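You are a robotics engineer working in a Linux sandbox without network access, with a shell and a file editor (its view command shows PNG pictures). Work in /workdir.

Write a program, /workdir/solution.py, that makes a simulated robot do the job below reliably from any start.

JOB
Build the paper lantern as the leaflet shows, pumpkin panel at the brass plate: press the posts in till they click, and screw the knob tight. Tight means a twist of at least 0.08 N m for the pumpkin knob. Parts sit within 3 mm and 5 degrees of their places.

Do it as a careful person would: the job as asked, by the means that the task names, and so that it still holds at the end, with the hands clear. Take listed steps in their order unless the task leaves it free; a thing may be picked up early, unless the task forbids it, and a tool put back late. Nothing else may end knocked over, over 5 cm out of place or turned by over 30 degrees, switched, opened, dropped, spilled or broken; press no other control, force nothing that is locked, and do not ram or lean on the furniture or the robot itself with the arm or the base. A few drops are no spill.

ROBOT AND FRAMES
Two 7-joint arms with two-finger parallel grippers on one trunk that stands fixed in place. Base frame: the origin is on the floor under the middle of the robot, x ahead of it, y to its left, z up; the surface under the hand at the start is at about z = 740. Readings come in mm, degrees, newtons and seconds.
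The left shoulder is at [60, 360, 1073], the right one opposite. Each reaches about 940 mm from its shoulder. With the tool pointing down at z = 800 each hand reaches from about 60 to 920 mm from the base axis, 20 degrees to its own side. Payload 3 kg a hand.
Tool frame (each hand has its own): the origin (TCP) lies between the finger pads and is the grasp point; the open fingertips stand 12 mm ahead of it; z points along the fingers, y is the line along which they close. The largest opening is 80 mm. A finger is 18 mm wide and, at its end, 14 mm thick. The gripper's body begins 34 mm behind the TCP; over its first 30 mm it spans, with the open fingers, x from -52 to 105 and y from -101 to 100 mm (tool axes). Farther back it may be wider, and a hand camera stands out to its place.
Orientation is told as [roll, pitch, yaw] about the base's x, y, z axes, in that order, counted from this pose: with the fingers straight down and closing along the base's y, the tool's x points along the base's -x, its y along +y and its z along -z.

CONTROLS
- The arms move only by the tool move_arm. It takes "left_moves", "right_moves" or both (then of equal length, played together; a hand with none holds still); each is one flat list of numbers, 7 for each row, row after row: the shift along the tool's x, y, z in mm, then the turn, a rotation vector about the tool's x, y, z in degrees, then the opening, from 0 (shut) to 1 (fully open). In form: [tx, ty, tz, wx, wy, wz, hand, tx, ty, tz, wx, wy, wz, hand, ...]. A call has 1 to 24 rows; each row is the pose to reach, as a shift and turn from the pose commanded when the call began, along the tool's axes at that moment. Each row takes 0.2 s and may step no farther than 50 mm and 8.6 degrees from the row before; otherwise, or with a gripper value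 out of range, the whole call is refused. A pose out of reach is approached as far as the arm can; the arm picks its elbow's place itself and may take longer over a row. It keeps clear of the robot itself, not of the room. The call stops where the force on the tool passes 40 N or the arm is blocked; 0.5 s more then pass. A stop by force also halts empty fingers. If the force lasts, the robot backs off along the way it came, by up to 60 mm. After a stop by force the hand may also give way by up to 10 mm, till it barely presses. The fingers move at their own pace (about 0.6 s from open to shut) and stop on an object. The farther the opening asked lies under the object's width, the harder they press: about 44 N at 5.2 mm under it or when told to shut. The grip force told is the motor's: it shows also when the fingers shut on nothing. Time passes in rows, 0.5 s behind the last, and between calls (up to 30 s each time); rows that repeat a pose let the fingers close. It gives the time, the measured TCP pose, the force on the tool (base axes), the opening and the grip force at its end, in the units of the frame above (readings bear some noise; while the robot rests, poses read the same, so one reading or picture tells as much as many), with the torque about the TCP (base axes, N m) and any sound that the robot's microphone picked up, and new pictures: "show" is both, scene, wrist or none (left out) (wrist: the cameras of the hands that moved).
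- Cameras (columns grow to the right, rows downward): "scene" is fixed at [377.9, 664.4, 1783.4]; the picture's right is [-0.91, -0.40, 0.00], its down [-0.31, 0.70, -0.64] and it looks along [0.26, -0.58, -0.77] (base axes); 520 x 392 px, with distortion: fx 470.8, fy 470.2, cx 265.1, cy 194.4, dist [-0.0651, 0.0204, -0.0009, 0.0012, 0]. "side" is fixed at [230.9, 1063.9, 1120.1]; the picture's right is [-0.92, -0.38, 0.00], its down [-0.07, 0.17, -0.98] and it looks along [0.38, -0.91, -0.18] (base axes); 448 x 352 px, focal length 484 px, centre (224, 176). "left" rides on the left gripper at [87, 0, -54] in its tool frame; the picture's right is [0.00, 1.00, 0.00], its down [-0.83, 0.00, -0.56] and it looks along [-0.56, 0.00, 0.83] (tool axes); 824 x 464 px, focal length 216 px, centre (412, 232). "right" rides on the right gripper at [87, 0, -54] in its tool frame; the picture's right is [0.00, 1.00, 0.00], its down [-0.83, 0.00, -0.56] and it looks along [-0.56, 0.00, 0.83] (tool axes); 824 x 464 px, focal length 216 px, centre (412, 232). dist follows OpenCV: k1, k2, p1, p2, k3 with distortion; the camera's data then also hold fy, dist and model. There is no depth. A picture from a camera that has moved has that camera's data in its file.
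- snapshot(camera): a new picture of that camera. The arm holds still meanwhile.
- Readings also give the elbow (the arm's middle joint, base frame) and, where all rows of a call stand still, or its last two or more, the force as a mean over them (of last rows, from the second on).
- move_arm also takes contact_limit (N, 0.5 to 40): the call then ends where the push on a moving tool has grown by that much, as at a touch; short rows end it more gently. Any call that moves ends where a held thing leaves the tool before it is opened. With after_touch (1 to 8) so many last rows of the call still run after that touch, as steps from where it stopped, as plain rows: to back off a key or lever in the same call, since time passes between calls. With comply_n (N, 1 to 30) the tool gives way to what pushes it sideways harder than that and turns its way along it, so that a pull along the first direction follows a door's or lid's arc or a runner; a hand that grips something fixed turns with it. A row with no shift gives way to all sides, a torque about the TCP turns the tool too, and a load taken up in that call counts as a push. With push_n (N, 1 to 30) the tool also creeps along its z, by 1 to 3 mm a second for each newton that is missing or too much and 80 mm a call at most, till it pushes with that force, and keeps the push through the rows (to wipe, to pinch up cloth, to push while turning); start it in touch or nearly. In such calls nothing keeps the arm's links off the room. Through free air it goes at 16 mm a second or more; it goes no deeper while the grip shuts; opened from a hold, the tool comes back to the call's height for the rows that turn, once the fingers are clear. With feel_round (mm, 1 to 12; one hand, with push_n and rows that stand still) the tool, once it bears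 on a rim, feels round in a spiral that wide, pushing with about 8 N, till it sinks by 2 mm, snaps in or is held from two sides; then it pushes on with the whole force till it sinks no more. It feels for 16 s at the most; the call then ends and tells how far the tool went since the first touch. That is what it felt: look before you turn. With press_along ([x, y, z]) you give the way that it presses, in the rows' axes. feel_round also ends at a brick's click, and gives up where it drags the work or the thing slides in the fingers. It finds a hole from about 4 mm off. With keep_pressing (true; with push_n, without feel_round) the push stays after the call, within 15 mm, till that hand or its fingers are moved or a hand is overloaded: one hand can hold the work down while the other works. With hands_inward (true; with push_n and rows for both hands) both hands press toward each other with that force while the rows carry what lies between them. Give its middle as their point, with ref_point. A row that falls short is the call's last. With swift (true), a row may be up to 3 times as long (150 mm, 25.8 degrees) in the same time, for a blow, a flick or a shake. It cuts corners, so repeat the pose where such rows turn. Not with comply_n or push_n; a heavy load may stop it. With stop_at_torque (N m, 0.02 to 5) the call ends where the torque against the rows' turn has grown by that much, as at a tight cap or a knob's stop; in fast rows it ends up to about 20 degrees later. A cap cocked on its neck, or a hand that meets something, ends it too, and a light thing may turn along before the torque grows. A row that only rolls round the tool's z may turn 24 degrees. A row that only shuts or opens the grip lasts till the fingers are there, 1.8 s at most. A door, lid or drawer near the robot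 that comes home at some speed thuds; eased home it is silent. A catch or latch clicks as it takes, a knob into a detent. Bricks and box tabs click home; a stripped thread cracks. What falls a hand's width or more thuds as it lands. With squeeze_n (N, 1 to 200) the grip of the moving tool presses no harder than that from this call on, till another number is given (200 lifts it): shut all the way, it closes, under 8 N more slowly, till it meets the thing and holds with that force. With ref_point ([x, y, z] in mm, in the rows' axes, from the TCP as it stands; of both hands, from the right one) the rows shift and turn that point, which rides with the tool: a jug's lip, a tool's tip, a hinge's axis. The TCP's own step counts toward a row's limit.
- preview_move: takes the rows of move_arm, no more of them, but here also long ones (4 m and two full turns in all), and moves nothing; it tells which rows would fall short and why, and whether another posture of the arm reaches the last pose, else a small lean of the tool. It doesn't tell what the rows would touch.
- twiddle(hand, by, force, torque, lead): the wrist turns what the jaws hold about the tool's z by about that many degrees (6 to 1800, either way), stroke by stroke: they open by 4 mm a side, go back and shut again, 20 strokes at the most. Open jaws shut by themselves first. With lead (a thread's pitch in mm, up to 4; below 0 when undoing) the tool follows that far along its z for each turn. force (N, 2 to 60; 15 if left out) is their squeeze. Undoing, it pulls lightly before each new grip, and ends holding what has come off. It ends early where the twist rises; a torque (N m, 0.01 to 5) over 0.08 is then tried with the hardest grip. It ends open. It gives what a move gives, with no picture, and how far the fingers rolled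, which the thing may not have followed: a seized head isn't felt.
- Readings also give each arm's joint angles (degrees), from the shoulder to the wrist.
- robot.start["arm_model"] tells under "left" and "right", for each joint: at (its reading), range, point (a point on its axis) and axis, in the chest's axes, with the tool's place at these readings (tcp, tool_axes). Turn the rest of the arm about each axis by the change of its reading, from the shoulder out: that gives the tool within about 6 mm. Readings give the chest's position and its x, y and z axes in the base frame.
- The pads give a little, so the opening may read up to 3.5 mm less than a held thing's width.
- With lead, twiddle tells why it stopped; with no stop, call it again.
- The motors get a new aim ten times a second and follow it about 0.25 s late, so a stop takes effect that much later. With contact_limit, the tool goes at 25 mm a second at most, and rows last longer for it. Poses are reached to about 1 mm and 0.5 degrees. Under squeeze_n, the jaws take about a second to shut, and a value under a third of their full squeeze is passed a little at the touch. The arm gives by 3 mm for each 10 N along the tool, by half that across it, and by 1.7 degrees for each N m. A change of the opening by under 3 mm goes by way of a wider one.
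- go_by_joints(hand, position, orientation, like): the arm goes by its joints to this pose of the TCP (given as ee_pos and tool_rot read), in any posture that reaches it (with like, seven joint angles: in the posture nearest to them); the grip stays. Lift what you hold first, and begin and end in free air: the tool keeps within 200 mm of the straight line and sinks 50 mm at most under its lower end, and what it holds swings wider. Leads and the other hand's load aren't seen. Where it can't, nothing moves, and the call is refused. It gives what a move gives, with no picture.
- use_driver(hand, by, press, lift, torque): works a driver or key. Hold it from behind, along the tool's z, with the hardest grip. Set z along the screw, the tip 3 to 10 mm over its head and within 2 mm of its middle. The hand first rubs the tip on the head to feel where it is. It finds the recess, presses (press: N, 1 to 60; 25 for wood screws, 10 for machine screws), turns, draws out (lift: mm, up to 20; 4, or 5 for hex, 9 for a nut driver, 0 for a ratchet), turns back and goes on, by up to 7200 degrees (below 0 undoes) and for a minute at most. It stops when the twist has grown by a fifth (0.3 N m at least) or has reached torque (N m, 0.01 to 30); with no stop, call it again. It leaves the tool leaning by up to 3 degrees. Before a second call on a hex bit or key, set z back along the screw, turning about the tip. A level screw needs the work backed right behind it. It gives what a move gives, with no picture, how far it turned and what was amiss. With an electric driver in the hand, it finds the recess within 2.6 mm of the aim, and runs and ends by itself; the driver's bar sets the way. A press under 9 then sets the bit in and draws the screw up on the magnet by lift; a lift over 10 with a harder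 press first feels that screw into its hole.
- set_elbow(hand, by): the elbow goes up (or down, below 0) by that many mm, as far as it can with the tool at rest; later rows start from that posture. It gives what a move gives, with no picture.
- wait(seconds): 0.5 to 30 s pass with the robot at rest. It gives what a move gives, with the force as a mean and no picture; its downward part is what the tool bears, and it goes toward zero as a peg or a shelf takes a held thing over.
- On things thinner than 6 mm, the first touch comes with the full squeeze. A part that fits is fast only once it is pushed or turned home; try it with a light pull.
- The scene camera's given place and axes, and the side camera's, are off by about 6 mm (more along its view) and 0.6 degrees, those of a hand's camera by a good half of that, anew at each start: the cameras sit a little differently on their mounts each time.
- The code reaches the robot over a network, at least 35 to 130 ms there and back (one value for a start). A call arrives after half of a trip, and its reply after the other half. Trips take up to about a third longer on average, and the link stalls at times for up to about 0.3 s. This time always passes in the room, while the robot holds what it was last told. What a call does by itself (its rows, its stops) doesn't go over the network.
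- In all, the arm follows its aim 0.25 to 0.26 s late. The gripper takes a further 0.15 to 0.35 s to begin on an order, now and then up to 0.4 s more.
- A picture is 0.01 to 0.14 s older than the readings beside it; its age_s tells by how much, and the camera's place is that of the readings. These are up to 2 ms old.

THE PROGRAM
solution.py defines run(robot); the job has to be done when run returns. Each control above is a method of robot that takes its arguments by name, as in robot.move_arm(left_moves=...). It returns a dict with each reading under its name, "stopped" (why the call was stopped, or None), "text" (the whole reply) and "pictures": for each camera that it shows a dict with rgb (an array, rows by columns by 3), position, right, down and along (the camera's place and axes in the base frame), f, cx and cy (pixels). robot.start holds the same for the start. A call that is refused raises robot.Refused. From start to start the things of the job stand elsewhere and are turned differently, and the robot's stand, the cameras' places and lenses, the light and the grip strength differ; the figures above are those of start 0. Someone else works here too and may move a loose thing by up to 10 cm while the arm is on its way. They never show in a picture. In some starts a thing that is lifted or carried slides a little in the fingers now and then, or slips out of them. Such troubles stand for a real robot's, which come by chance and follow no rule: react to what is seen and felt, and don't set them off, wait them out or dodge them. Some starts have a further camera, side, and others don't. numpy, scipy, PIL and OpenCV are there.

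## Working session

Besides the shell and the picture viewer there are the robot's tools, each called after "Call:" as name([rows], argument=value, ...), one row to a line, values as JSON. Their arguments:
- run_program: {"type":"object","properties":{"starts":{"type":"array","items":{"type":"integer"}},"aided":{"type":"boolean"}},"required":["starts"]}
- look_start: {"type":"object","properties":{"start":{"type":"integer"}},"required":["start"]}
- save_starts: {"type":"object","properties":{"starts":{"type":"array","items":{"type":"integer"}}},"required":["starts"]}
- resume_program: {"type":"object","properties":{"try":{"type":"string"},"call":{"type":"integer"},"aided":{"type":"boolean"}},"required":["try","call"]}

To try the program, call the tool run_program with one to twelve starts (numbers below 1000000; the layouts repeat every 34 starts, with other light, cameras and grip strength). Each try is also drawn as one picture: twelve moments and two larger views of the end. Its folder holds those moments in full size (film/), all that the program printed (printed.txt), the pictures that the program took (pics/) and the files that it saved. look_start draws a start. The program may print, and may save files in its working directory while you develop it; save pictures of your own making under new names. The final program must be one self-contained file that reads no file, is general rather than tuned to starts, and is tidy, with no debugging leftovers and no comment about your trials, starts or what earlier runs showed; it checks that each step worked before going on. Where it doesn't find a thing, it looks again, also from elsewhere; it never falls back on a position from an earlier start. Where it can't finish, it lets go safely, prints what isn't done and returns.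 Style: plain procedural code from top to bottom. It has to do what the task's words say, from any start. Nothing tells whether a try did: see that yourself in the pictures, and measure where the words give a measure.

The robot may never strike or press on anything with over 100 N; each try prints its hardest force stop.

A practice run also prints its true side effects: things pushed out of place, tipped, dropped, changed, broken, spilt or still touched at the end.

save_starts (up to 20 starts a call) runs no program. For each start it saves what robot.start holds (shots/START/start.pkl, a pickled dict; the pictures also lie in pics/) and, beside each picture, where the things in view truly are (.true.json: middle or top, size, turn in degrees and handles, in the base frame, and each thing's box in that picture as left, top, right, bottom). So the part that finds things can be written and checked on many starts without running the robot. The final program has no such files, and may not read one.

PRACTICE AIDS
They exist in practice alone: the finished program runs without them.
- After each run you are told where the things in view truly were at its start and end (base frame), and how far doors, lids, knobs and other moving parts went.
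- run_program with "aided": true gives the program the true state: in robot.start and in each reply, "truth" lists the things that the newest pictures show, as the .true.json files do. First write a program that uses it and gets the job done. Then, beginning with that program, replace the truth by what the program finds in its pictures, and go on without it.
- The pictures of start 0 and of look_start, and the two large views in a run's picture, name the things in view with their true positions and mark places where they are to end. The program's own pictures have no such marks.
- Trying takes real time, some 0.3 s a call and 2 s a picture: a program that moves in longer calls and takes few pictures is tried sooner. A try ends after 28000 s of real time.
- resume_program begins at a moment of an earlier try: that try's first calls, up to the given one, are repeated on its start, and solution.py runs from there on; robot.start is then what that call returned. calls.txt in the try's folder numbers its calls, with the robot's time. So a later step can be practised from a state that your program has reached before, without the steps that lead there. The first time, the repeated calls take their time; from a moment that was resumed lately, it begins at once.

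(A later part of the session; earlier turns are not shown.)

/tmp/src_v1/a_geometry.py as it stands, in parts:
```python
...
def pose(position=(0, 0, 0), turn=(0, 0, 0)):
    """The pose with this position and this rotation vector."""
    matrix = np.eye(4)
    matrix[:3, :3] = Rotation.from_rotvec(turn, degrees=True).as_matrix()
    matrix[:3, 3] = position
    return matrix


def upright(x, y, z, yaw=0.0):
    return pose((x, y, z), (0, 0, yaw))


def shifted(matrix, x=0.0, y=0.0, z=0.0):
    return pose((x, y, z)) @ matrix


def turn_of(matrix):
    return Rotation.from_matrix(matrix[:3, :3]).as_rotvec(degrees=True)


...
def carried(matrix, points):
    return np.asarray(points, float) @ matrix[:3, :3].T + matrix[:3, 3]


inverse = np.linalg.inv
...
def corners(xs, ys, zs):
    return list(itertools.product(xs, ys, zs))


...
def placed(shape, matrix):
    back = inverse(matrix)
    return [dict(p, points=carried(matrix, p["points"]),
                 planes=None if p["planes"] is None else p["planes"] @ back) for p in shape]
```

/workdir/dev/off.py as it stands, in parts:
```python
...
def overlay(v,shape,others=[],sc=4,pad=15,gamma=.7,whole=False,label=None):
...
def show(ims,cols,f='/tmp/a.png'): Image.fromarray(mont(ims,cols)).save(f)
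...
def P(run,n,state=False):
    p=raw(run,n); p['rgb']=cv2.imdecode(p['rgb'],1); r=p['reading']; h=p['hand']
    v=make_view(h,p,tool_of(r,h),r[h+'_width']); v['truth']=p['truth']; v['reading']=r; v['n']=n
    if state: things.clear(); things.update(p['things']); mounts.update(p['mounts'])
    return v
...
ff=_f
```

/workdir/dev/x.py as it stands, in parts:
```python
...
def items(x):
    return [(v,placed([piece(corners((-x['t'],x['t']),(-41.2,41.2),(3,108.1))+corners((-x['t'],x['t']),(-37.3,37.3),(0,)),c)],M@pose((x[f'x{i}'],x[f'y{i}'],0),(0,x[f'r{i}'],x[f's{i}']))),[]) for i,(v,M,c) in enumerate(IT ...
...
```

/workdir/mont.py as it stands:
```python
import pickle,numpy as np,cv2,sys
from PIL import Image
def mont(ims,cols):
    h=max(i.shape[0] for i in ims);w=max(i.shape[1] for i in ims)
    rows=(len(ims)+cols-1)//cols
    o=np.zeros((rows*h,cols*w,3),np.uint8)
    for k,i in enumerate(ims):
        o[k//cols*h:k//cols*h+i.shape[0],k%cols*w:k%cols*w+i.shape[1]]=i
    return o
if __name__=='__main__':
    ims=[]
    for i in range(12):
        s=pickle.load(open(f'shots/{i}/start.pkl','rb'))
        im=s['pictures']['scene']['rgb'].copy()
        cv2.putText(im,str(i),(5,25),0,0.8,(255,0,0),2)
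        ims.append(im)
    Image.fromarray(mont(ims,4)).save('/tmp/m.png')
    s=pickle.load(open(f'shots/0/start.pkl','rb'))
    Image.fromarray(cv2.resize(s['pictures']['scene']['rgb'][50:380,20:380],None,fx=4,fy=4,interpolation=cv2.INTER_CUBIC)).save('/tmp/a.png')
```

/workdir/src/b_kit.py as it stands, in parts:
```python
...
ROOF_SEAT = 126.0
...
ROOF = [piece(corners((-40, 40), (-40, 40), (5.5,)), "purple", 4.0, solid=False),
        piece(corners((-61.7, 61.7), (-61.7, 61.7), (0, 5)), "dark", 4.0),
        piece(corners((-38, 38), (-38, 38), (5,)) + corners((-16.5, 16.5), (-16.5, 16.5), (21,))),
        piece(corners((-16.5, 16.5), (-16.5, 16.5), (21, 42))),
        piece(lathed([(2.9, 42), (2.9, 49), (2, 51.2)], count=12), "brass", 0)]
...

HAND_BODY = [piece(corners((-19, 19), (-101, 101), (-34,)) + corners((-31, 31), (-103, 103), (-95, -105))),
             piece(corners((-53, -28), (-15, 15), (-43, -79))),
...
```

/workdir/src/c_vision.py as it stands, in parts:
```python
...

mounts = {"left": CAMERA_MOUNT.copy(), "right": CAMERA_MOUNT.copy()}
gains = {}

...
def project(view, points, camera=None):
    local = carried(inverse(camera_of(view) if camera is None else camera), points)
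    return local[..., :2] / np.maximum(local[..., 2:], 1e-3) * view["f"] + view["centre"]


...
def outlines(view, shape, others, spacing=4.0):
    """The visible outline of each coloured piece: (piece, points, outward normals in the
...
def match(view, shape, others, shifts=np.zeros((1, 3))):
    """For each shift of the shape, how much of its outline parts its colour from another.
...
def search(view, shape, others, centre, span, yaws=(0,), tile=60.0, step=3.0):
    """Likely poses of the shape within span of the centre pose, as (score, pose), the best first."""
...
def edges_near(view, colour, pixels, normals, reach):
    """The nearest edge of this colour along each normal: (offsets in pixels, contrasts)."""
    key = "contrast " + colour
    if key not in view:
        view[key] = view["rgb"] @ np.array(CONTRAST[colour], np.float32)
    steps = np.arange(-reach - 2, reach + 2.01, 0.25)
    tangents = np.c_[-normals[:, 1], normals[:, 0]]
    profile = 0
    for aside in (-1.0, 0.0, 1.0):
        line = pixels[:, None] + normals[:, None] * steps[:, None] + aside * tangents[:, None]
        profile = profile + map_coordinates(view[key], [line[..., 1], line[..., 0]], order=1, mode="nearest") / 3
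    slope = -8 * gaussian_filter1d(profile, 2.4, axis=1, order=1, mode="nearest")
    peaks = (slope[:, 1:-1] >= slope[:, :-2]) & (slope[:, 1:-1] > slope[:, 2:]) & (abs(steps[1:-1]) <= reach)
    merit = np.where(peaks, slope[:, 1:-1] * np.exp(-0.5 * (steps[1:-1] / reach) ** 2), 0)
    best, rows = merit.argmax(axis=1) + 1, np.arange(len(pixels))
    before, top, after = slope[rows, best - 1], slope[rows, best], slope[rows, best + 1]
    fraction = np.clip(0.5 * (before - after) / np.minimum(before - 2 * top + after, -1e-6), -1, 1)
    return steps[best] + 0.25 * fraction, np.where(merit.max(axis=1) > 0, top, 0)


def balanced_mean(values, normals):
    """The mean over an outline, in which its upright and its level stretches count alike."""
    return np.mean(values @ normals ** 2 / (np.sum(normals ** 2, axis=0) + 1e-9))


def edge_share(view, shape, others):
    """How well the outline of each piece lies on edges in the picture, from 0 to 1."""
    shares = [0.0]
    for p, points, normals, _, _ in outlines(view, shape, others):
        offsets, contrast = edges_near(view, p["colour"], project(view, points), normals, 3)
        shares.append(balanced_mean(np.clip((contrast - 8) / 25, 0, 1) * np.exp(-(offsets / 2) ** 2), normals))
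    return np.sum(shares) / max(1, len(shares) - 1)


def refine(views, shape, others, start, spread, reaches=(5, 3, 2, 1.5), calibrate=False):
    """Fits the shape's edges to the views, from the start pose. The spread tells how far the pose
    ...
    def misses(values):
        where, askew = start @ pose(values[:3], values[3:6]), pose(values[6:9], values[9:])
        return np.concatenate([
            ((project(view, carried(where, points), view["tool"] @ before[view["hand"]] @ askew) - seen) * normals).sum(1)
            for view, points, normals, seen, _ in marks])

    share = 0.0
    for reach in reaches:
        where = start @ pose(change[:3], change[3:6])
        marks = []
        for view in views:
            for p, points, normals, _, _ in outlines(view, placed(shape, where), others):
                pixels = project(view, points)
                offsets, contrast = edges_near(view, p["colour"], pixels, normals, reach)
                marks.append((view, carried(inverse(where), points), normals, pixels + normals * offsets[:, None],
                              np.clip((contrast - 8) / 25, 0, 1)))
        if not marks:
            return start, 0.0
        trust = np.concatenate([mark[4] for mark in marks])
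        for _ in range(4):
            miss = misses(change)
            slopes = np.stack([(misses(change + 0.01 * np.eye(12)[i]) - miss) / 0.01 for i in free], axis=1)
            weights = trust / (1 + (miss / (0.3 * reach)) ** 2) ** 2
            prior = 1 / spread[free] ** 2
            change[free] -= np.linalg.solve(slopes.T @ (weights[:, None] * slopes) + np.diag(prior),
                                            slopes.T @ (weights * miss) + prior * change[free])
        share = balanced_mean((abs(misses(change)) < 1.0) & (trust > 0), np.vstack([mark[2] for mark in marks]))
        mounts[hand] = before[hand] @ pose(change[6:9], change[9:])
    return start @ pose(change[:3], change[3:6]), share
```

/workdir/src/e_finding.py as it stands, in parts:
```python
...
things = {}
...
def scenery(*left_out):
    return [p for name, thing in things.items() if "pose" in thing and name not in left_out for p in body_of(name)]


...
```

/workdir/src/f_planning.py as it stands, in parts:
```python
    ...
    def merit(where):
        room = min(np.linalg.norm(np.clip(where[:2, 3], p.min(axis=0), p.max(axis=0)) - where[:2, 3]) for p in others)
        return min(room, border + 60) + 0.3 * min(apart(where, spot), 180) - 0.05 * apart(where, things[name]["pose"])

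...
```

View /tmp/a.png

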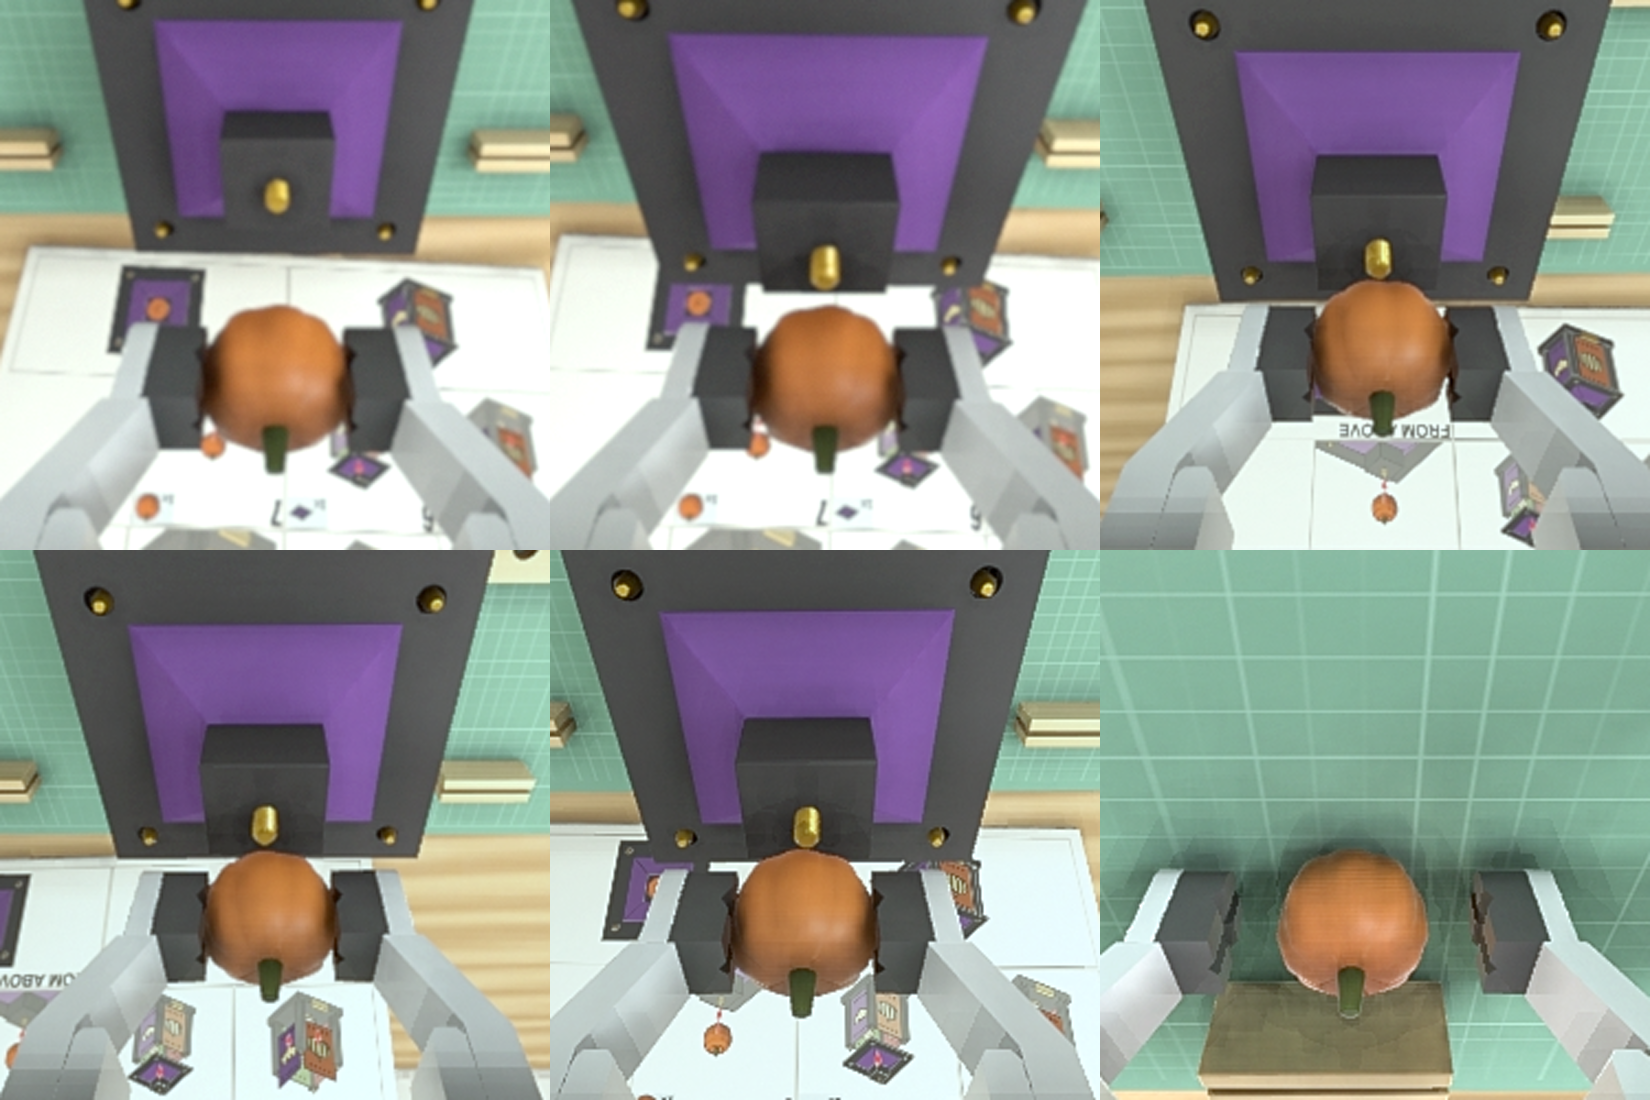

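```bash
cd /workdir/dev; cat > t6.py <<'E'
from off import *
ims=[]
for run,n in (((15,7),85),((15,7),86),((15,6),98),((15,8),104),((15,4),97),((15,1),None)):
    if n is None: continue
    v=P(run,n,state=True)
    foot=things['foot']; 
    tr=[t for t in v['truth'] if 'roof' in t['name']]
    print(run,n,'true',[(t['centre'],t['yaw'],t['tilt']) for t in tr], 'model',ff(foot['pose']))
    for spread in ((5,5,0,0,0,5),(5,5,1,0,0,5),(5,5,1,.5,.5,5)):
        w,s=refine([v],ROOF,scenery('foot'),foot['pose']@upright(0,0,ROOF_SEAT),spread,(8,5,3,2,1.5))
        print('   roof',ff(w),round(s,2),'stud',carried(w,[(0,0,51)])[0])
    w2,s=refine([v],ROOF[-1:],[],w,(3,3,0,0,0,0),(3,2,1.5,1.5)); print('   stud only',carried(w2,[(0,0,51)])[0],s)
    ims.append(overlay(v,placed(ROOF,w),scenery('foot'),sc=540,label=f'{run} {n}'))
show(ims,3)
E
python t6.py
```

```text
(15, 7) 85 true [([717.0, 3.0, 897.0], 0.0, 0)] model <717.7 1.4 746.0|0.0 0.0 -0.2>
   roof <717.0 2.3 872.0|0.0 0.0 0.1> 0.9 stud [717.     2.28 923.  ]
   roof <717.0 2.3 871.8|0.0 0.0 0.1> 0.9 stud [717.04   2.27 922.79]
   roof <717.0 2.3 871.8|-0.0 0.1 0.1> 0.9 stud [717.1    2.27 922.79]
   stud only [717.37   2.62 922.79] 0.937129616051057
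(15, 7) 86 true [([717.0, 3.0, 897.0], 0.0, 0)] model <717.1 2.3 746.0|0.0 0.0 0.1>
   roof <717.0 2.3 872.0|0.0 0.0 0.0> 0.91 stud [716.99   2.26 923.  ]
   roof <717.1 2.3 871.3|0.0 0.0 0.0> 0.92 stud [717.11   2.34 922.31]
   roof <717.1 2.4 871.3|-0.2 0.1 -0.0> 0.91 stud [717.17   2.62 922.28]
   stud only [717.4    2.67 922.28] 0.8240057696759513
(15, 6) 98 true [([680.0, -60.0, 897.0], 180.0, 0)] model <679.5 -59.8 746.0|0.0 0.0 -0.5>
   roof <679.3 -59.8 872.0|0.0 0.0 -0.5> 0.88 stud [679.28 -59.82 923.  ]
   roof <679.3 -59.8 871.8|0.0 0.0 -0.5> 0.88 stud [679.32 -59.81 922.81]
   roof <679.3 -59.8 871.8|-0.1 0.1 -0.5> 0.88 stud [679.37 -59.74 922.81]
   stud only [679.48 -59.63 922.81] 0.8140224133510445
(15, 8) 104 true [([723.0, 18.0, 897.0], -90.0, 0)] model <723.3 17.6 746.0|0.0 0.0 0.2>
   roof <723.4 17.6 872.0|0.0 0.0 0.3> 0.91 stud [723.4   17.56 923.  ]
   roof <723.5 17.6 871.8|0.0 0.0 0.3> 0.9 stud [723.47  17.56 922.76]
   roof <723.4 17.6 871.8|-0.1 0.1 0.3> 0.91 stud [723.56  17.63 922.75]
   stud only [723.47  17.62 922.75] 0.9999999998082103
(15, 4) 97 true [([719.0, 7.0, 897.0], -90.0, 0)] model <718.7 7.3 746.0|0.0 0.0 0.4>
   roof <718.5 6.8 872.0|0.0 0.0 0.5> 0.61 stud [718.54   6.79 923.  ]
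   roof <718.8 7.2 870.9|0.0 0.0 0.5> 0.89 stud [718.79   7.23 921.95]
   roof <718.8 7.2 870.9|0.0 0.2 0.5> 0.89 stud [718.91   7.21 921.92]
   stud only [718.9    7.25 921.92] 0.8760598459546627
```

View /tmp/a.png

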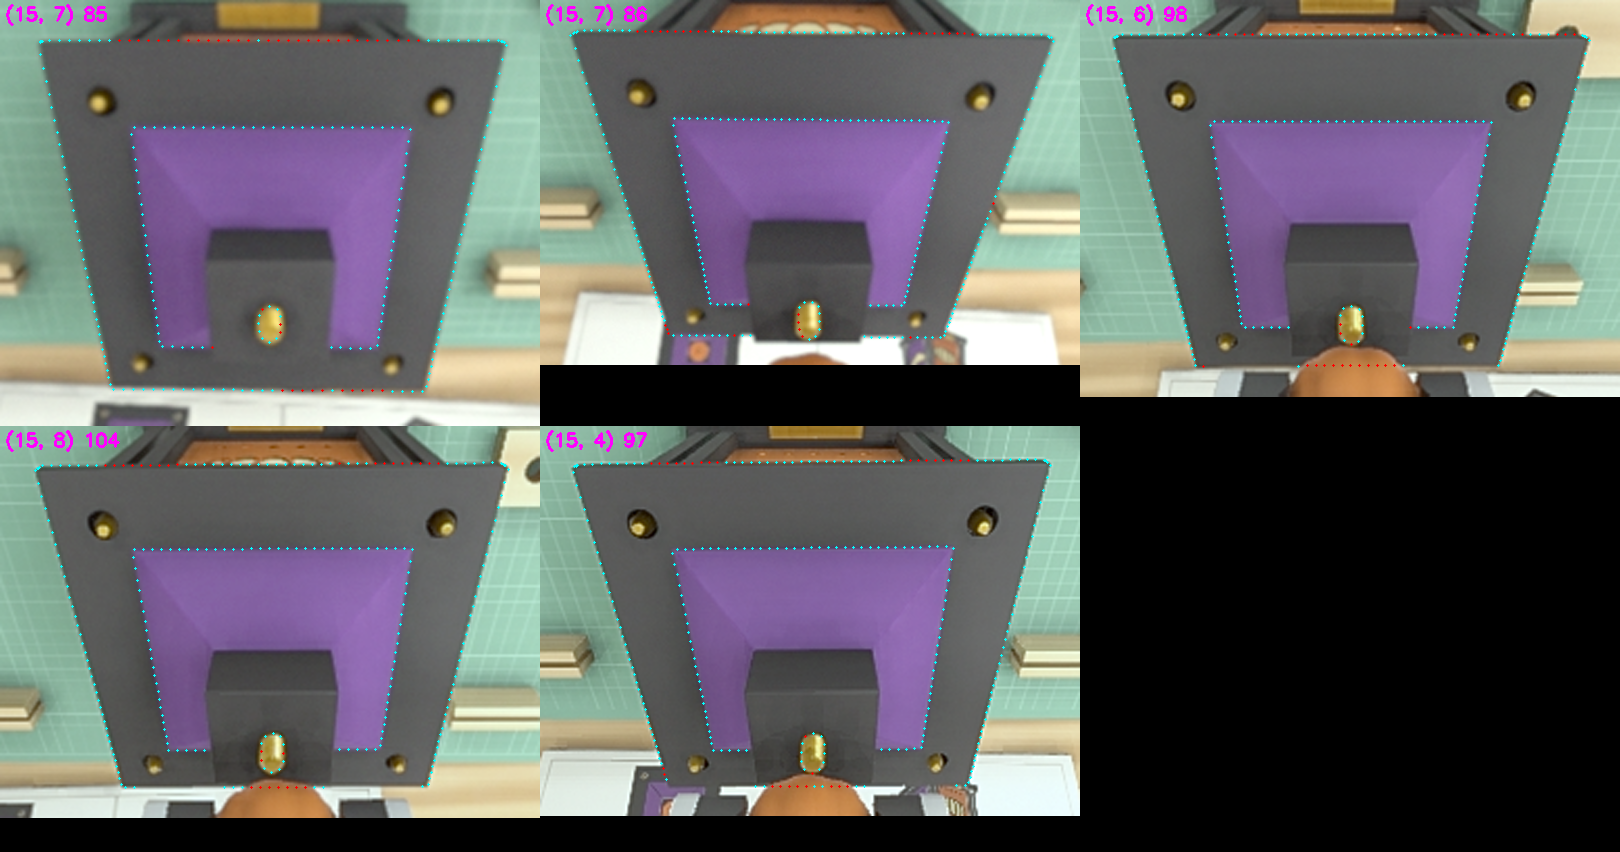

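```bash
cd /workdir; python - <<'E'
def sub(f,a,b):
    s=open(f).read(); assert s.count(a)==1,(f,a,s.count(a)); open(f,'w').write(s.replace(a,b))
sub('src/b_kit.py','corners((-19, 19), (-101, 101), (-34,)) + corners((-31, 31), (-103, 103), (-95, -105))',
 'corners((-13, 13), (-101, 101), (-34,)) + corners((-31, 31), (-103, 103), (-95, -105))')
sub('src/c_vision.py','''    return steps[best] + 0.25 * fraction, np.where(merit.max(axis=1) > 0, top, 0)
''','''    offsets = steps[best] + 0.25 * fraction
    found = merit.max(axis=1) > 0
    if colour in PLAIN_COLOURS:
        beyond = pixels + normals * (offsets[:, None] + 3)
        found &= ~map_coordinates(view["masks"][colour], beyond.T[::-1], order=0)
    return offsets, np.where(found, top, 0)
''')
sub('src/c_vision.py','''
mounts = {"left"''','''# The colours that have no edges inside a piece, other than by shading.
PLAIN_COLOURS = ("purple", "orange", "red", "green")

mounts = {"left"''')
sub('src/c_vision.py','''np.exp(-(offsets / 2) ** 2), normals))''','''np.exp(-(offsets / 2) ** 2), normals))''')
sub('src/c_vision.py','''        share = balanced_mean((abs(misses(change)) < 1.0) & (trust > 0), np.vstack([mark[2] for mark in marks]))
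''','''        share = balanced_mean((abs(misses(change)) < leeway) & (trust > 0), np.vstack([mark[2] for mark in marks]))
''')
sub('src/c_vision.py','''        marks = []
        for view in views:
            for p, points, normals, _, _ in outlines(view, placed(shape, where), others):
                pixels = project(view, points)
''','''        marks, leeway = [], []
        for view in views:
            for p, points, normals, outward, _ in outlines(view, placed(shape, where), others):
                pixels = project(view, points)
                leeway += list(np.linalg.norm(project(view, points + 0.6 * outward) - pixels, axis=1).clip(min=1))
''')
E
cd dev; cat > t7.py <<'E'
from off import *
import re
def firsts():
    for s in (0,1,2,4,5,6,7,8):
        txt=open(f'/workdir/runs/015_start{s}/printed.txt').read().split('\n')
        seen=set()
        for l in txt:
            m=re.match(r'\d+s c\d+ p(\d+) held ([a-z 0-9]+) <',l)
            if m and m[2] not in seen: seen.add(m[2]); yield (15,s),int(m[1]),m[2]
if __name__=='__main__':
  for run,n,name in firsts():
    v=P(run,n,state=True); t=things[name]; tool=v['tool']
    shape,others=placed(t['shape'],t['held']),scenery(name)
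    w,s=refine([v],shape,others,tool,(0.7,0.4,1.5,0.1,0.5,0.2),(5,3,2,1.5))
    print(run,n,name,ff(inverse(tool)@w),round(s,2))
E
python t7.py | sort -k4,4 | cut -c1-100
```

```text
(15, 0) 52 acorn panel <0.2 0.2 -0.1|-0.1 0.2 -0.1> 0.84
(15, 1) 52 acorn panel <-0.1 -0.2 0.3|-0.1 0.0 -0.1> 0.92
(15, 4) 63 acorn panel <-0.1 -0.0 0.0|-0.0 -0.1 0.0> 0.94
(15, 5) 60 acorn panel <-0.0 -0.2 -0.1|-0.0 -0.0 0.1> 1.0
(15, 6) 64 acorn panel <0.2 0.1 -0.4|-0.0 0.1 0.0> 0.88
(15, 7) 52 acorn panel <0.1 0.1 -0.4|-0.0 0.1 -0.2> 0.92
(15, 8) 73 acorn panel <0.1 -0.1 0.3|-0.0 0.1 0.0> 0.99
(15, 1) 67 bat panel <0.2 0.0 -0.3|-0.0 0.1 -0.1> 0.97
(15, 4) 75 bat panel <0.0 0.0 0.3|-0.0 0.1 0.0> 0.95
(15, 6) 76 bat panel <0.1 0.2 0.2|-0.0 0.1 -0.0> 0.98
(15, 7) 64 bat panel <0.3 -0.0 -0.0|-0.0 0.2 0.0> 1.0
(15, 8) 85 bat panel <0.1 -0.1 0.2|-0.0 0.1 0.0> 1.0
(15, 1) 85 knob <-0.1 -0.1 -0.6|0.0 -0.0 0.0> 0.79
(15, 4) 96 knob <-0.0 0.1 -0.0|-0.0 -0.0 -0.0> 0.8
(15, 6) 97 knob <-0.1 -0.0 0.1|0.0 -0.0 -0.0> 0.88
(15, 7) 85 knob <0.1 0.0 0.4|-0.0 0.0 -0.0> 0.48
(15, 8) 103 knob <-0.1 -0.1 -0.4|0.0 -0.0 0.0> 0.71
(15, 0) 58 leaf panel <0.1 0.1 0.3|-0.0 0.1 -0.0> 0.69
(15, 1) 61 leaf panel <0.1 0.1 0.0|-0.0 0.1 0.1> 0.94
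(15, 4) 69 leaf panel <0.0 0.4 0.0|-0.0 0.0 0.1> 0.99
(15, 5) 66 leaf panel <0.0 -0.2 0.0|-0.0 0.0 -0.0> 0.76
(15, 6) 70 leaf panel <0.4 -0.1 -0.0|0.0 0.3 -0.1> 0.98
(15, 7) 58 leaf panel <-0.0 -0.3 0.5|0.1 0.0 -0.1> 1.0
(15, 8) 79 leaf panel <-0.2 0.1 -0.4|-0.1 -0.2 0.1> 1.0
(15, 0) 22 post 1 <-0.2 -0.1 -0.1|0.1 -0.2 -0.1> 0.85
(15, 0) 28 post 2 <-0.2 0.2 -0.4|-0.1 -0.2 0.0> 0.89
(15, 0) 34 post 3 <0.1 0.2 -1.2|0.1 0.0 -0.0> 0.9
(15, 0) 40 post 4 <0.1 0.1 -1.0|-0.0 0.0 -0.0> 0.94
(15, 1) 22 post 1 <-0.2 0.2 -0.1|-0.0 -0.0 0.0> 0.92
(15, 1) 28 post 2 <-0.1 0.2 -0.0|-0.0 -0.1 0.0> 0.89
(15, 1) 34 post 3 <0.0 0.1 0.2|0.0 0.0 -0.0> 0.97
(15, 1) 40 post 4 <0.1 0.2 0.0|-0.0 -0.0 0.0> 0.95
(15, 2) 30 post 1 <0.0 -0.3 -0.1|0.1 -0.1 -0.0> 0.85
(15, 2) 39 post 2 <-0.1 -0.3 -0.7|0.0 -0.1 -0.0> 0.92
(15, 2) 45 post 3 <0.1 -0.3 -0.5|-0.0 -0.0 -0.0> 0.98
(15, 2) 54 post 4 <0.2 -0.3 -0.3|-0.0 0.0 0.0> 0.96
(15, 4) 30 post 1 <0.0 0.0 0.2|0.1 -0.2 -0.1> 0.9
(15, 4) 39 post 2 <-0.1 0.0 -0.1|0.1 -0.3 -0.0> 0.93
(15, 4) 45 post 3 <0.2 0.1 -0.2|0.0 0.0 -0.0> 0.98
(15, 4) 51 post 4 <-0.1 0.1 -0.5|0.0 -0.1 -0.0> 0.98
(15, 5) 30 post 1 <-0.1 -0.2 -0.3|0.0 -0.1 -0.0> 0.9
(15, 5) 36 post 2 <0.0 -0.2 -0.1|0.1 -0.1 -0.0> 0.92
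(15, 5) 42 post 3 <0.0 -0.2 -0.8|0.0 0.1 -0.0> 0.94
(15, 5) 48 post 4 <0.0 -0.1 -0.1|0.0 -0.1 -0.0> 0.9
(15, 6) 34 post 1 <-0.2 -0.1 -0.5|-0.1 -0.1 0.1> 0.89
(15, 6) 40 post 2 <0.0 -0.2 -0.5|0.1 -0.1 -0.0> 0.91
(15, 6) 46 post 3 <0.1 -0.1 -0.6|0.0 0.1 -0.0> 0.99
(15, 6) 52 post 4 <0.0 -0.2 -0.5|-0.0 0.0 0.0> 0.97
(15, 7) 22 post 1 <-0.1 -0.2 0.2|-0.0 -0.1 0.0> 0.83
(15, 7) 28 post 2 <-0.0 -0.1 -0.6|-0.1 -0.1 0.0> 0.9
(15, 7) 34 post 3 <0.2 -0.2 -1.8|0.0 0.0 -0.0> 0.96
(15, 7) 40 post 4 <0.2 -0.2 -0.4|-0.1 0.1 0.0> 0.96
(15, 8) 34 post 1 <0.1 -0.0 0.4|-0.1 -0.1 0.0> 0.85
(15, 8) 43 post 2 <0.1 -0.1 -0.4|-0.1 0.0 0.0> 0.85
(15, 8) 49 post 3 <0.2 -0.1 -0.2|0.0 0.0 -0.0> 0.97
(15, 8) 58 post 4 <0.2 -0.1 0.0|0.0 -0.1 -0.0> 0.98
(15, 1) 73 pumpkin panel <0.2 0.0 0.2|-0.0 0.2 0.1> 0.97
(15, 4) 81 pumpkin panel <0.1 0.2 0.3|-0.0 0.1 0.1> 0.75
(15, 6) 82 pumpkin panel <0.2 -0.2 -0.3|-0.0 0.2 -0.1> 1.0
(15, 7) 70 pumpkin panel <0.1 -0.2 -0.2|-0.1 0.1 -0.0> 1.0
(15, 8) 91 pumpkin panel <0.1 -0.1 -0.0|-0.0 0.2 -0.0> 1.0
(15, 1) 79 roof <-0.1 -0.0 -0.0|-0.0 0.1 0.1> 0.98
(15, 4) 90 roof <-0.2 0.4 0.2|-0.1 0.1 0.1> 0.97
(15, 6) 91 roof <-0.0 0.0 0.3|0.0 0.3 0.0> 0.96
(15, 7) 79 roof <-0.0 -0.1 0.7|0.0 0.2 0.0> 0.99
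(15, 8) 97 roof <-0.4 0.2 -0.1|-0.0 -0.2 -0.0> 0.99
(15, 0) 46 tea light <-0.2 0.2 -0.9|-0.0 0.0 0.0> 0.6
(15, 1) 46 tea light <-0.0 -0.1 -0.1|0.0 -0.0 0.0> 0.71
(15, 4) 57 tea light <-0.1 -0.0 -0.8|0.0 0.0 0.0> 0.68
(15, 5) 54 tea light <-0.2 -0.1 -1.2|0.0 -0.0 0.0> 0.77
(15, 6) 58 tea light <0.1 0.1 -0.3|-0.0 -0.0 0.0> 0.81
(15, 7) 46 tea light <-0.2 -0.1 -0.9|-0.0 -0.0 0.0> 0.63
(15, 8) 64 tea light <-0.1 -0.1 -0.9|-0.0 -0.0 -0.0> 0.76
```

```bash
cd /workdir/dev; cat > t8.py <<'E'
from t7 import *
import time
def held_fit(name,view,held):
    thing, tool = things[name], view["tool"]
    shape, others = placed(thing["shape"], held), scenery(name)
    spread=(0.7,0.4,1.5,0.1,0.5,0.2)
    where, share = refine([view], shape, others, tool, spread)
    swings=range(-12,13,2) if 'panel' in name or name=='roof' else (0,)
    starts = [shifted(tool, z=-drop) @ pose(turn=(0, swing, 0)) for drop in range(30) for swing in swings]
    starts.sort(key=lambda start: -edge_share(view, placed(shape, start), others))
    fits=[refine([view], shape, others, start, spread) for start in starts[:6]]
    far=[f for f in fits if np.linalg.norm((inverse(where)@f[0])[:3,3])>2.5 or np.linalg.norm(turn_of(inverse(where)@f[0]))>1.5]
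    return where,share,max(far,key=lambda f:f[1]) if far else None
for run,n,name in firsts():
    if run[1] not in (0,5,7,4) or name in('post 2','post 4'): continue
    v=P(run,n,state=True); t=things[name]; tool=v['tool']; out=[]
    for d in (0,5,12):
        held=inverse(tool)@shifted(tool@t['held'],z=d)
        w,s,far=held_fit(name,v,held)
        e=lambda w:(lambda m:f"({m[0,3]:.1f} {m[2,3]:.1f} {turn_of(m)[1]:.1f})")(inverse(tool)@w@held@inverse(t['held']))
        out.append(f"{e(w)} {s:.2f}"+(f" / {e(far[0])} {far[1]:.2f}" if far else ''))
    print(run[1],n,name[:7],' || '.join(out),flush=True)
E
time python t8.py | sort -k3,3
```

```text
0 52 acorn p (0.2 -0.1 0.2) 0.84 / (3.2 21.9 -5.9) 0.83 || (-0.7 -4.9 0.0) 0.32 / (0.2 -0.1 0.2) 0.84 || (-1.7 -11.8 0.0) 0.29 / (2.7 12.8 -3.9) 0.85
4 63 acorn p (-0.1 0.0 -0.1) 0.94 / (0.0 18.9 -4.0) 0.84 || (0.2 -4.3 0.1) 0.45 / (0.1 -1.3 0.0) 0.94 || (-0.1 -12.0 0.0) 0.37 / (-0.1 0.0 -0.1) 0.94
5 60 acorn p (-0.0 -0.1 -0.0) 1.00 / (0.1 17.2 -3.9) 1.00 || (0.3 -4.4 0.1) 0.47 / (0.4 16.2 -3.9) 1.00 || (0.0 -12.1 -0.0) 0.40 / (0.7 16.8 -4.1) 1.00
7 52 acorn p (0.1 -0.4 0.1) 0.92 / (0.1 21.1 -3.9) 0.85 || (0.1 -4.1 0.1) 0.41 / (0.1 -0.4 0.1) 0.92 || (-0.1 -12.0 -0.0) 0.31 / (0.1 -0.4 0.1) 0.92
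4 75 bat pan (0.0 0.3 0.1) 0.95 / (0.1 19.1 -3.9) 0.93 || (0.6 -3.2 0.3) 0.70 / (0.4 19.0 -4.0) 0.93 || (0.0 -11.9 0.1) 0.41 / (1.0 16.2 -3.9) 0.93
7 64 bat pan (0.3 -0.0 0.2) 1.00 / (-0.0 23.0 -4.0) 0.93 || (0.2 -4.2 0.0) 0.49 / (0.2 -0.0 0.1) 1.00 || (0.1 -12.0 0.1) 0.38 / (0.2 -0.0 0.1) 1.00
4 96 knob (-0.0 -0.0 -0.0) 0.80 / (0.0 22.1 0.0) 0.02 || (-0.0 -5.0 0.0) 0.03 / (-0.2 0.3 -0.0) 0.81 || (-0.0 -12.0 0.0) 0.04 / (-0.2 0.3 0.0) 0.81
7 85 knob (0.1 0.4 0.0) 0.48 / (0.0 17.1 -0.0) 0.03 || (0.0 -5.0 -0.0) 0.08 / (0.0 0.4 0.0) 0.48 || (-0.0 -12.0 0.0) 0.00 / (0.0 0.4 0.0) 0.48
0 58 leaf pa (0.1 0.3 0.1) 0.69 / (0.0 24.8 -4.1) 0.90 || (0.0 -4.7 0.0) 0.42 / (-0.2 -1.2 2.0) 0.97 || (-0.1 -11.9 0.0) 0.40 / (-0.3 -1.2 2.1) 0.97
4 69 leaf pa (0.0 0.0 0.0) 0.99 / (0.0 13.7 -2.0) 0.95 || (0.5 -3.2 0.3) 0.71 / (0.0 0.0 0.0) 0.99 || (0.1 -11.9 0.1) 0.40 / (-0.6 -1.0 1.8) 1.00
5 66 leaf pa (0.0 0.0 0.0) 0.76 / (0.1 21.0 -4.0) 0.88 || (0.1 -4.8 0.1) 0.46 / (-0.2 -4.9 2.0) 0.95 || (0.1 -11.8 0.0) 0.46 / (-0.3 -4.8 2.0) 0.96
7 58 leaf pa (-0.0 0.5 0.0) 1.00 / (0.2 26.1 -5.9) 0.97 || (-0.1 -4.5 0.0) 0.50 / (-0.2 -4.6 2.1) 0.99 || (-0.1 -11.8 0.0) 0.43 / (-0.5 -3.5 2.0) 0.99
0 22 post 1 (-0.2 -0.1 -0.2) 0.85 / (0.4 2.6 0.1) 0.60 || (-0.7 -5.6 0.0) 0.56 / (-0.2 -0.1 -0.2) 0.86 || (-1.7 -11.9 -0.0) 0.50 / (-0.2 -0.1 -0.2) 0.87
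0 34 post 3 (0.1 -1.2 0.0) 0.90 / (0.1 2.0 0.1) 0.43 || (0.1 -4.7 0.1) 0.60 / (0.1 -1.2 0.0) 0.90 || (0.1 -12.0 0.1) 0.85 / (0.2 -1.2 0.0) 0.90
4 30 post 1 (0.0 0.2 -0.2) 0.90 / (0.6 2.7 0.1) 0.65 || (-0.6 -4.5 0.0) 0.57 / (-0.2 -0.1 -0.2) 0.90 || (-1.7 -11.9 -0.0) 0.55 / (-0.2 -0.1 -0.2) 0.90
4 45 post 3 (0.2 -0.2 0.0) 0.98 / (0.1 2.8 0.0) 0.46 || (0.2 -4.6 0.0) 0.44 / (0.2 -0.3 -0.0) 0.98 || (0.2 -12.0 0.0) 0.74 / (0.2 -0.2 -0.0) 0.98
5 30 post 1 (-0.1 -0.3 -0.1) 0.90 / (0.4 3.2 0.0) 0.59 || (-0.8 -4.5 -0.0) 0.60 / (-0.0 -0.3 -0.1) 0.90 || (-1.8 -11.8 -0.0) 0.49 / (-0.0 -0.3 -0.1) 0.90
5 42 post 3 (0.0 -0.8 0.1) 0.94 / (0.1 2.3 0.1) 0.45 || (0.1 -5.2 0.1) 0.40 / (-0.1 -0.8 0.1) 0.95 || (0.1 -12.0 0.1) 0.75 / (0.0 -0.8 0.1) 0.94
7 22 post 1 (-0.1 0.2 -0.1) 0.83 / (0.2 3.2 -0.2) 0.60 || (-1.0 -5.0 -0.0) 0.65 / (-0.1 0.2 -0.1) 0.83 || (-1.9 -11.7 -0.0) 0.54 / (-0.1 0.2 -0.1) 0.83
7 34 post 3 (0.2 -1.8 0.0) 0.96 / (0.1 1.5 0.1) 0.41 || (0.2 -4.2 0.1) 0.55 || (0.1 -12.0 0.1) 0.87 / (0.2 -1.9 0.0) 0.96
4 81 pumpkin (0.1 0.3 0.1) 0.75 / (0.1 15.8 -4.0) 0.94 || (0.3 -3.1 0.1) 0.74 / (0.4 14.8 -4.0) 0.94 || (0.1 -11.9 0.1) 0.39 / (0.0 0.3 0.0) 0.99
7 70 pumpkin (0.1 -0.2 0.1) 1.00 / (-0.1 21.0 -4.0) 0.92 || (0.6 -3.2 0.3) 0.73 / (0.1 -0.2 0.1) 1.00 || (0.2 -11.7 0.0) 0.38 / (0.1 -0.2 0.1) 1.00
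4 90 roof (-0.2 0.2 0.1) 0.97 / (-1.6 1.8 3.2) 0.67 || (0.9 -3.9 0.1) 0.31 / (-0.0 0.1 -0.3) 0.98 || (0.0 -11.9 0.0) 0.04 / (0.0 0.1 -0.4) 0.98
7 79 roof (-0.0 0.7 0.2) 0.99 || (1.0 -4.1 0.1) 0.20 / (-0.0 0.7 0.2) 0.99 || (-0.1 -12.1 -0.0) 0.04 / (-0.0 0.7 0.2) 0.99
0 46 tea lig (-0.2 -0.9 0.0) 0.60 / (-0.1 2.3 -0.0) 0.27 || (0.7 -1.9 -0.0) 0.56 / (0.0 2.1 -0.0) 0.26 || (-0.1 -11.3 0.0) 0.08 / (-0.2 -0.9 0.0) 0.60
4 57 tea lig (-0.1 -0.8 0.0) 0.68 / (0.2 21.2 0.0) 0.46 || (-0.0 -4.7 0.0) 0.06 / (-0.1 -0.8 0.0) 0.68 || (-0.1 -11.7 -0.0) 0.26 / (-0.1 -0.8 0.0) 0.68
5 54 tea lig (-0.2 -1.2 -0.0) 0.77 / (0.4 24.1 0.0) 0.33 || (-0.1 -4.6 0.0) 0.23 / (0.0 -1.4 0.0) 0.78 || (-0.2 -11.7 0.0) 0.19 / (0.0 -1.4 0.0) 0.78
7 46 tea lig (-0.2 -0.9 -0.0) 0.63 / (0.3 20.2 0.0) 0.36 || (-0.1 -4.9 0.0) 0.06 / (-0.1 -1.1 -0.0) 0.63 || (-0.1 -10.9 0.0) 0.10 / (0.3 -1.5 -0.0) 0.63
real	3m40.139s
user	3m39.680s
sys	0m0.449s
```

```bash
cd /workdir; grep -n "tea" runs/015_start2/printed.txt | cut -c1-150 | head -40; grep -c "heard: snap" runs/015_start*/printed.txt
```

```text
5:      TRUE p0 battery tea light (691.0, -411.0, 763.0) 38.0 20
137:148s c81 p22 candidate tea light <691.3 -409.6 746.0|0.8 -0.1 0.0> 0.58 [1.00 1.00]
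138:148s c81 p22 candidate tea light <691.3 -410.1 747.1|0.0 0.7 0.0> 0.55 [0.92 1.00]
139:148s c81 p22 found tea light <691.3 -409.6 746.0|0.8 -0.1 0.0>
329:363s c201 p56 plan tea light right 0 [ 691.25 -409.83  765.49    0.79   -0.06   -0.  ] 0 0 4.00
336:375s c207 p57 measure tea light <691.1 -408.0 744.5|1.2 -0.2 -0.0> 0.72 1.00
339:      TRUE p58 teal treat box (810.0, -355.0, 405.0) -90.0 0
341:381s c210 p58 measure tea light <692.8 -407.9 744.4|1.6 -0.2 0.0> 0.60 0.81
343:384s c212 p59 measure tea light <694.7 -407.7 741.4|3.1 -0.1 0.0> 0.42 0.79
344:384s c212 p59 candidate tea light <693.9 -407.7 742.0|0.5 -0.3 0.0> 0.34 [0.80]
345:384s c212 p59 candidate tea light <730.3 -481.4 744.0|0.0 0.0 0.0> 0.00 [0.00]
347:386s c213 p59 closed tea light 38.50 <-0.9 0.1 2.9|0.9 -0.1 -0.0>
350:390s c215 p59 plan tea light right 0 [ 693.79 -407.9   761.48    0.5    -0.31    0.  ] 0 0 4.00
352:394s c217 p60 measure tea light <692.2 -407.2 742.5|0.8 -0.3 0.0> 0.69 1.00
355:400s c220 p61 measure tea light <693.5 -407.8 743.7|1.3 -0.5 0.0> 0.50 0.82
357:402s c222 p62 measure tea light <696.2 -407.6 741.2|1.9 -1.1 -0.0> 0.42 0.74
358:402s c222 p62 candidate tea light <750.5 -482.8 744.0|0.0 0.0 0.0> 0.00 [0.10]
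359:402s c222 p62 candidate tea light <694.3 -408.4 745.1|0.6 -1.4 0.0> 0.36 [0.67]
374:430s c242 p68 candidate tea light <691.2 -409.3 744.5|0.6 0.1 0.0> 0.62 [0.92 1.00]
375:430s c242 p68 candidate tea light <640.3 335.4 741.8|-0.1 0.1 0.0> 0.40 [0.00 0.75]
376:430s c242 p68 candidate tea light <839.6 -120.8 743.1|-0.0 -0.0 0.0> 0.26 [0.00 0.38]
377:430s c242 p68 candidate tea light <689.3 -411.1 749.0|0.3 0.8 0.0> 0.57 [0.75 0.88]
378:430s c242 p68 candidate tea light <502.1 -70.8 743.6|0.0 -0.0 0.0> 0.05 [0.11 0.45]
379:430s c242 p68 candidate tea light <691.7 -412.0 747.6|-0.3 -0.7 0.0> 0.49 [0.88 0.88]
381:438s c243 p68 plan tea light right 0 [ 691.19 -409.46  763.99    0.59    0.08    0.  ] 0 0 4.00
386:447s c248 p69 measure tea light <691.4 -407.5 744.1|1.1 0.1 -0.0> 0.75 1.00
389:453s c251 p70 measure tea light <692.1 -407.9 745.0|2.0 -0.3 -0.0> 0.46 0.82
390:453s c251 p70 candidate tea light <692.9 -407.9 744.2|0.5 -0.6 -0.0> 0.47 [0.82]
391:453s c251 p70 candidate tea light <767.9 -338.5 744.0|0.0 0.0 -0.0> 0.00 [0.00]
393:456s c253 p71 measure tea light <695.3 -407.5 741.9|1.5 -0.3 0.0> 0.35 0.71
394:456s c253 p71 candidate tea light <733.4 -481.4 744.0|0.0 0.0 0.0> 0.00 [0.00]
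395:456s c253 p71 candidate tea light <693.8 -406.7 742.8|-0.1 -0.1 0.0> 0.32 [0.74]
397:458s c254 p71 closed tea light 38.80 <-0.8 0.7 1.1|1.1 0.3 0.4>
400:462s c256 p71 plan tea light right 0 [ 693.79 -406.7   762.31   -0.14   -0.12    0.  ] 0 0 4.00
402:466s c258 p72 measure tea light <692.3 -406.8 743.1|0.2 -0.1 0.0> 0.72 1.00
405:472s c261 p73 measure tea light <693.5 -407.3 744.3|0.7 -0.2 0.0> 0.43 0.82
406:472s c261 p73 candidate tea light <694.7 -407.1 743.2|0.4 -0.5 0.0> 0.47 [0.85]
407:472s c261 p73 candidate tea light <767.3 -478.8 744.0|0.0 0.0 0.0> 0.00 [0.00]
409:475s c263 p74 measure tea light <695.5 -407.4 742.2|0.4 -0.5 0.0> 0.36 0.69
410:475s c263 p74 candidate tea light <744.2 -473.1 744.0|0.0 0.0 0.0> 0.00 [0.09]
runs/015_start0/printed.txt:8
runs/015_start1/printed.txt:8
runs/015_start2/printed.txt:8
runs/015_start4/printed.txt:8
runs/015_start5/printed.txt:8
runs/015_start6/printed.txt:8
runs/015_start7/printed.txt:8
runs/015_start8/printed.txt:8
```

```bash
cd /workdir; cat runs/015_start*/printed.txt | grep "candidate" | python -c "
import sys,re,collections
d=collections.defaultdict(list)
for l in sys.stdin:
    m=re.search(r'candidate ([a-z ]+?)( \d)? <(.*?)\|.*> ([\d.]+) \[([\d. ]+)\]',l)
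    if m: d[m[1]].append((float(m[4]),[float(x) for x in m[5].split()]))
for k,v in d.items():
    acc=[(s,c) for s,c in v if c[0]>.55 and c[-1]>.7]; rej=[(s,c) for s,c in v if not(c[0]>.55 and c[-1]>.7)]
    print(k,len(acc),len(rej)); print('  lowest accepted',sorted(acc,key=lambda t:t[0]+sum(t[1]))[:5]); print('  highest rejected',sorted(rej,key=lambda t:-t[0]-sum(t[1]))[:7])
"
```

```text
foot 15 24
  lowest accepted [(0.32, [0.68, 0.86]), (0.39, [0.73, 0.93]), (0.63, [0.72, 0.73]), (0.65, [0.57, 0.88]), (0.63, [0.72, 0.75])]
  highest rejected [(0.92, [0.61, 0.68]), (0.95, [0.57, 0.67]), (0.94, [0.57, 0.67]), (0.89, [0.53, 0.6]), (0.89, [0.53, 0.57]), (0.75, [0.61, 0.63]), (0.75, [0.61, 0.63])]
acorn panel 14 23
  lowest accepted [(0.91, [0.74, 0.75]), (0.95, [0.65, 0.81]), (0.9, [0.74, 0.8]), (0.96, [0.67, 0.85]), (0.93, [0.71, 0.86])]
  highest rejected [(0.5, [0.6, 0.65]), (0.15, [0.06, 0.87]), (0.3, [0.33, 0.35]), (0.11, [0.0, 0.86]), (0.24, [0.08, 0.63]), (0.15, [0.0, 0.78]), (0.3, [0.24, 0.39])]
leaf panel 8 15
  lowest accepted [(0.86, [0.95, 0.99]), (0.96, [0.9, 0.97]), (0.95, [0.93, 0.96]), (0.95, [0.95, 1.0]), (0.98, [0.95, 0.97])]
  highest rejected [(0.21, [0.09, 0.63]), (0.18, [0.07, 0.59]), (0.17, [0.05, 0.61]), (0.17, [0.05, 0.6]), (0.13, [0.1, 0.57]), (0.14, [0.05, 0.57]), (0.13, [0.03, 0.57])]
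bat panel 18 22
  lowest accepted [(0.96, [0.75, 0.76]), (0.96, [0.73, 0.8]), (0.96, [0.8, 0.87]), (0.96, [0.83, 0.85]), (0.97, [0.75, 0.97])]
  highest rejected [(0.17, [0.27, 0.54]), (0.19, [0.04, 0.67]), (0.13, [0.31, 0.44]), (0.08, [0.14, 0.65]), (0.16, [0.07, 0.63]), (0.16, [0.07, 0.61]), (0.14, [0.1, 0.57])]
pumpkin panel 16 32
  lowest accepted [(0.87, [0.86, 0.9]), (0.88, [0.86, 0.9]), (0.88, [0.89, 0.9]), (0.89, [0.89, 0.9]), (0.97, [0.85, 0.89])]
  highest rejected [(0.93, [0.21, 0.38]), (0.36, [0.24, 0.82]), (0.48, [0.19, 0.71]), (0.26, [0.25, 0.83]), (0.33, [0.41, 0.52]), (0.34, [0.23, 0.68]), (0.29, [0.35, 0.59])]
roof 8 3
  lowest accepted [(0.93, [0.96, 0.98]), (0.95, [0.95, 0.99]), (0.97, [0.96, 0.97]), (0.98, [0.97, 0.98]), (0.94, [1.0, 1.0])]
  highest rejected [(0.36, [0.43, 0.47]), (0.25, [0.39, 0.39]), (0.13, [0.11, 0.15])]
post 101 81
  lowest accepted [(0.0, [0.62, 0.73]), (0.0, [0.64, 0.72]), (0.0, [0.64, 0.72]), (0.0, [0.65, 0.72]), (0.0, [0.7, 0.76])]
  highest rejected [(0.0, [0.54, 0.92]), (0.0, [0.67, 0.7]), (0.0, [0.66, 0.69]), (0.0, [0.66, 0.69]), (0.0, [0.63, 0.68]), (0.0, [0.63, 0.68]), (0.0, [0.63, 0.68])]
tea light 29 43
  lowest accepted [(0.32, [0.74]), (0.38, [0.75]), (0.34, [0.8]), (0.47, [0.82]), (0.48, [0.81])]
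  highest rejected [(0.89, [0.6, 0.6]), (0.56, [0.63, 0.68]), (0.82, [0.47, 0.58]), (0.82, [0.47, 0.58]), (0.88, [0.47, 0.47]), (0.76, [0.47, 0.58]), (1.0, [0.33, 0.47])]
knob 8 39
  lowest accepted [(0.99, [0.83, 0.92]), (0.97, [0.83, 1.0]), (0.99, [0.91, 0.92]), (0.98, [0.92, 1.0]), (1.0, [0.92, 1.0])]
  highest rejected [(0.36, [0.24, 0.5]), (0.42, [0.3, 0.33]), (0.63, [0.14, 0.24]), (0.12, [0.33, 0.47]), (0.54, [0.0, 0.38]), (0.06, [0.33, 0.47]), (0.45, [0.0, 0.38])]
```

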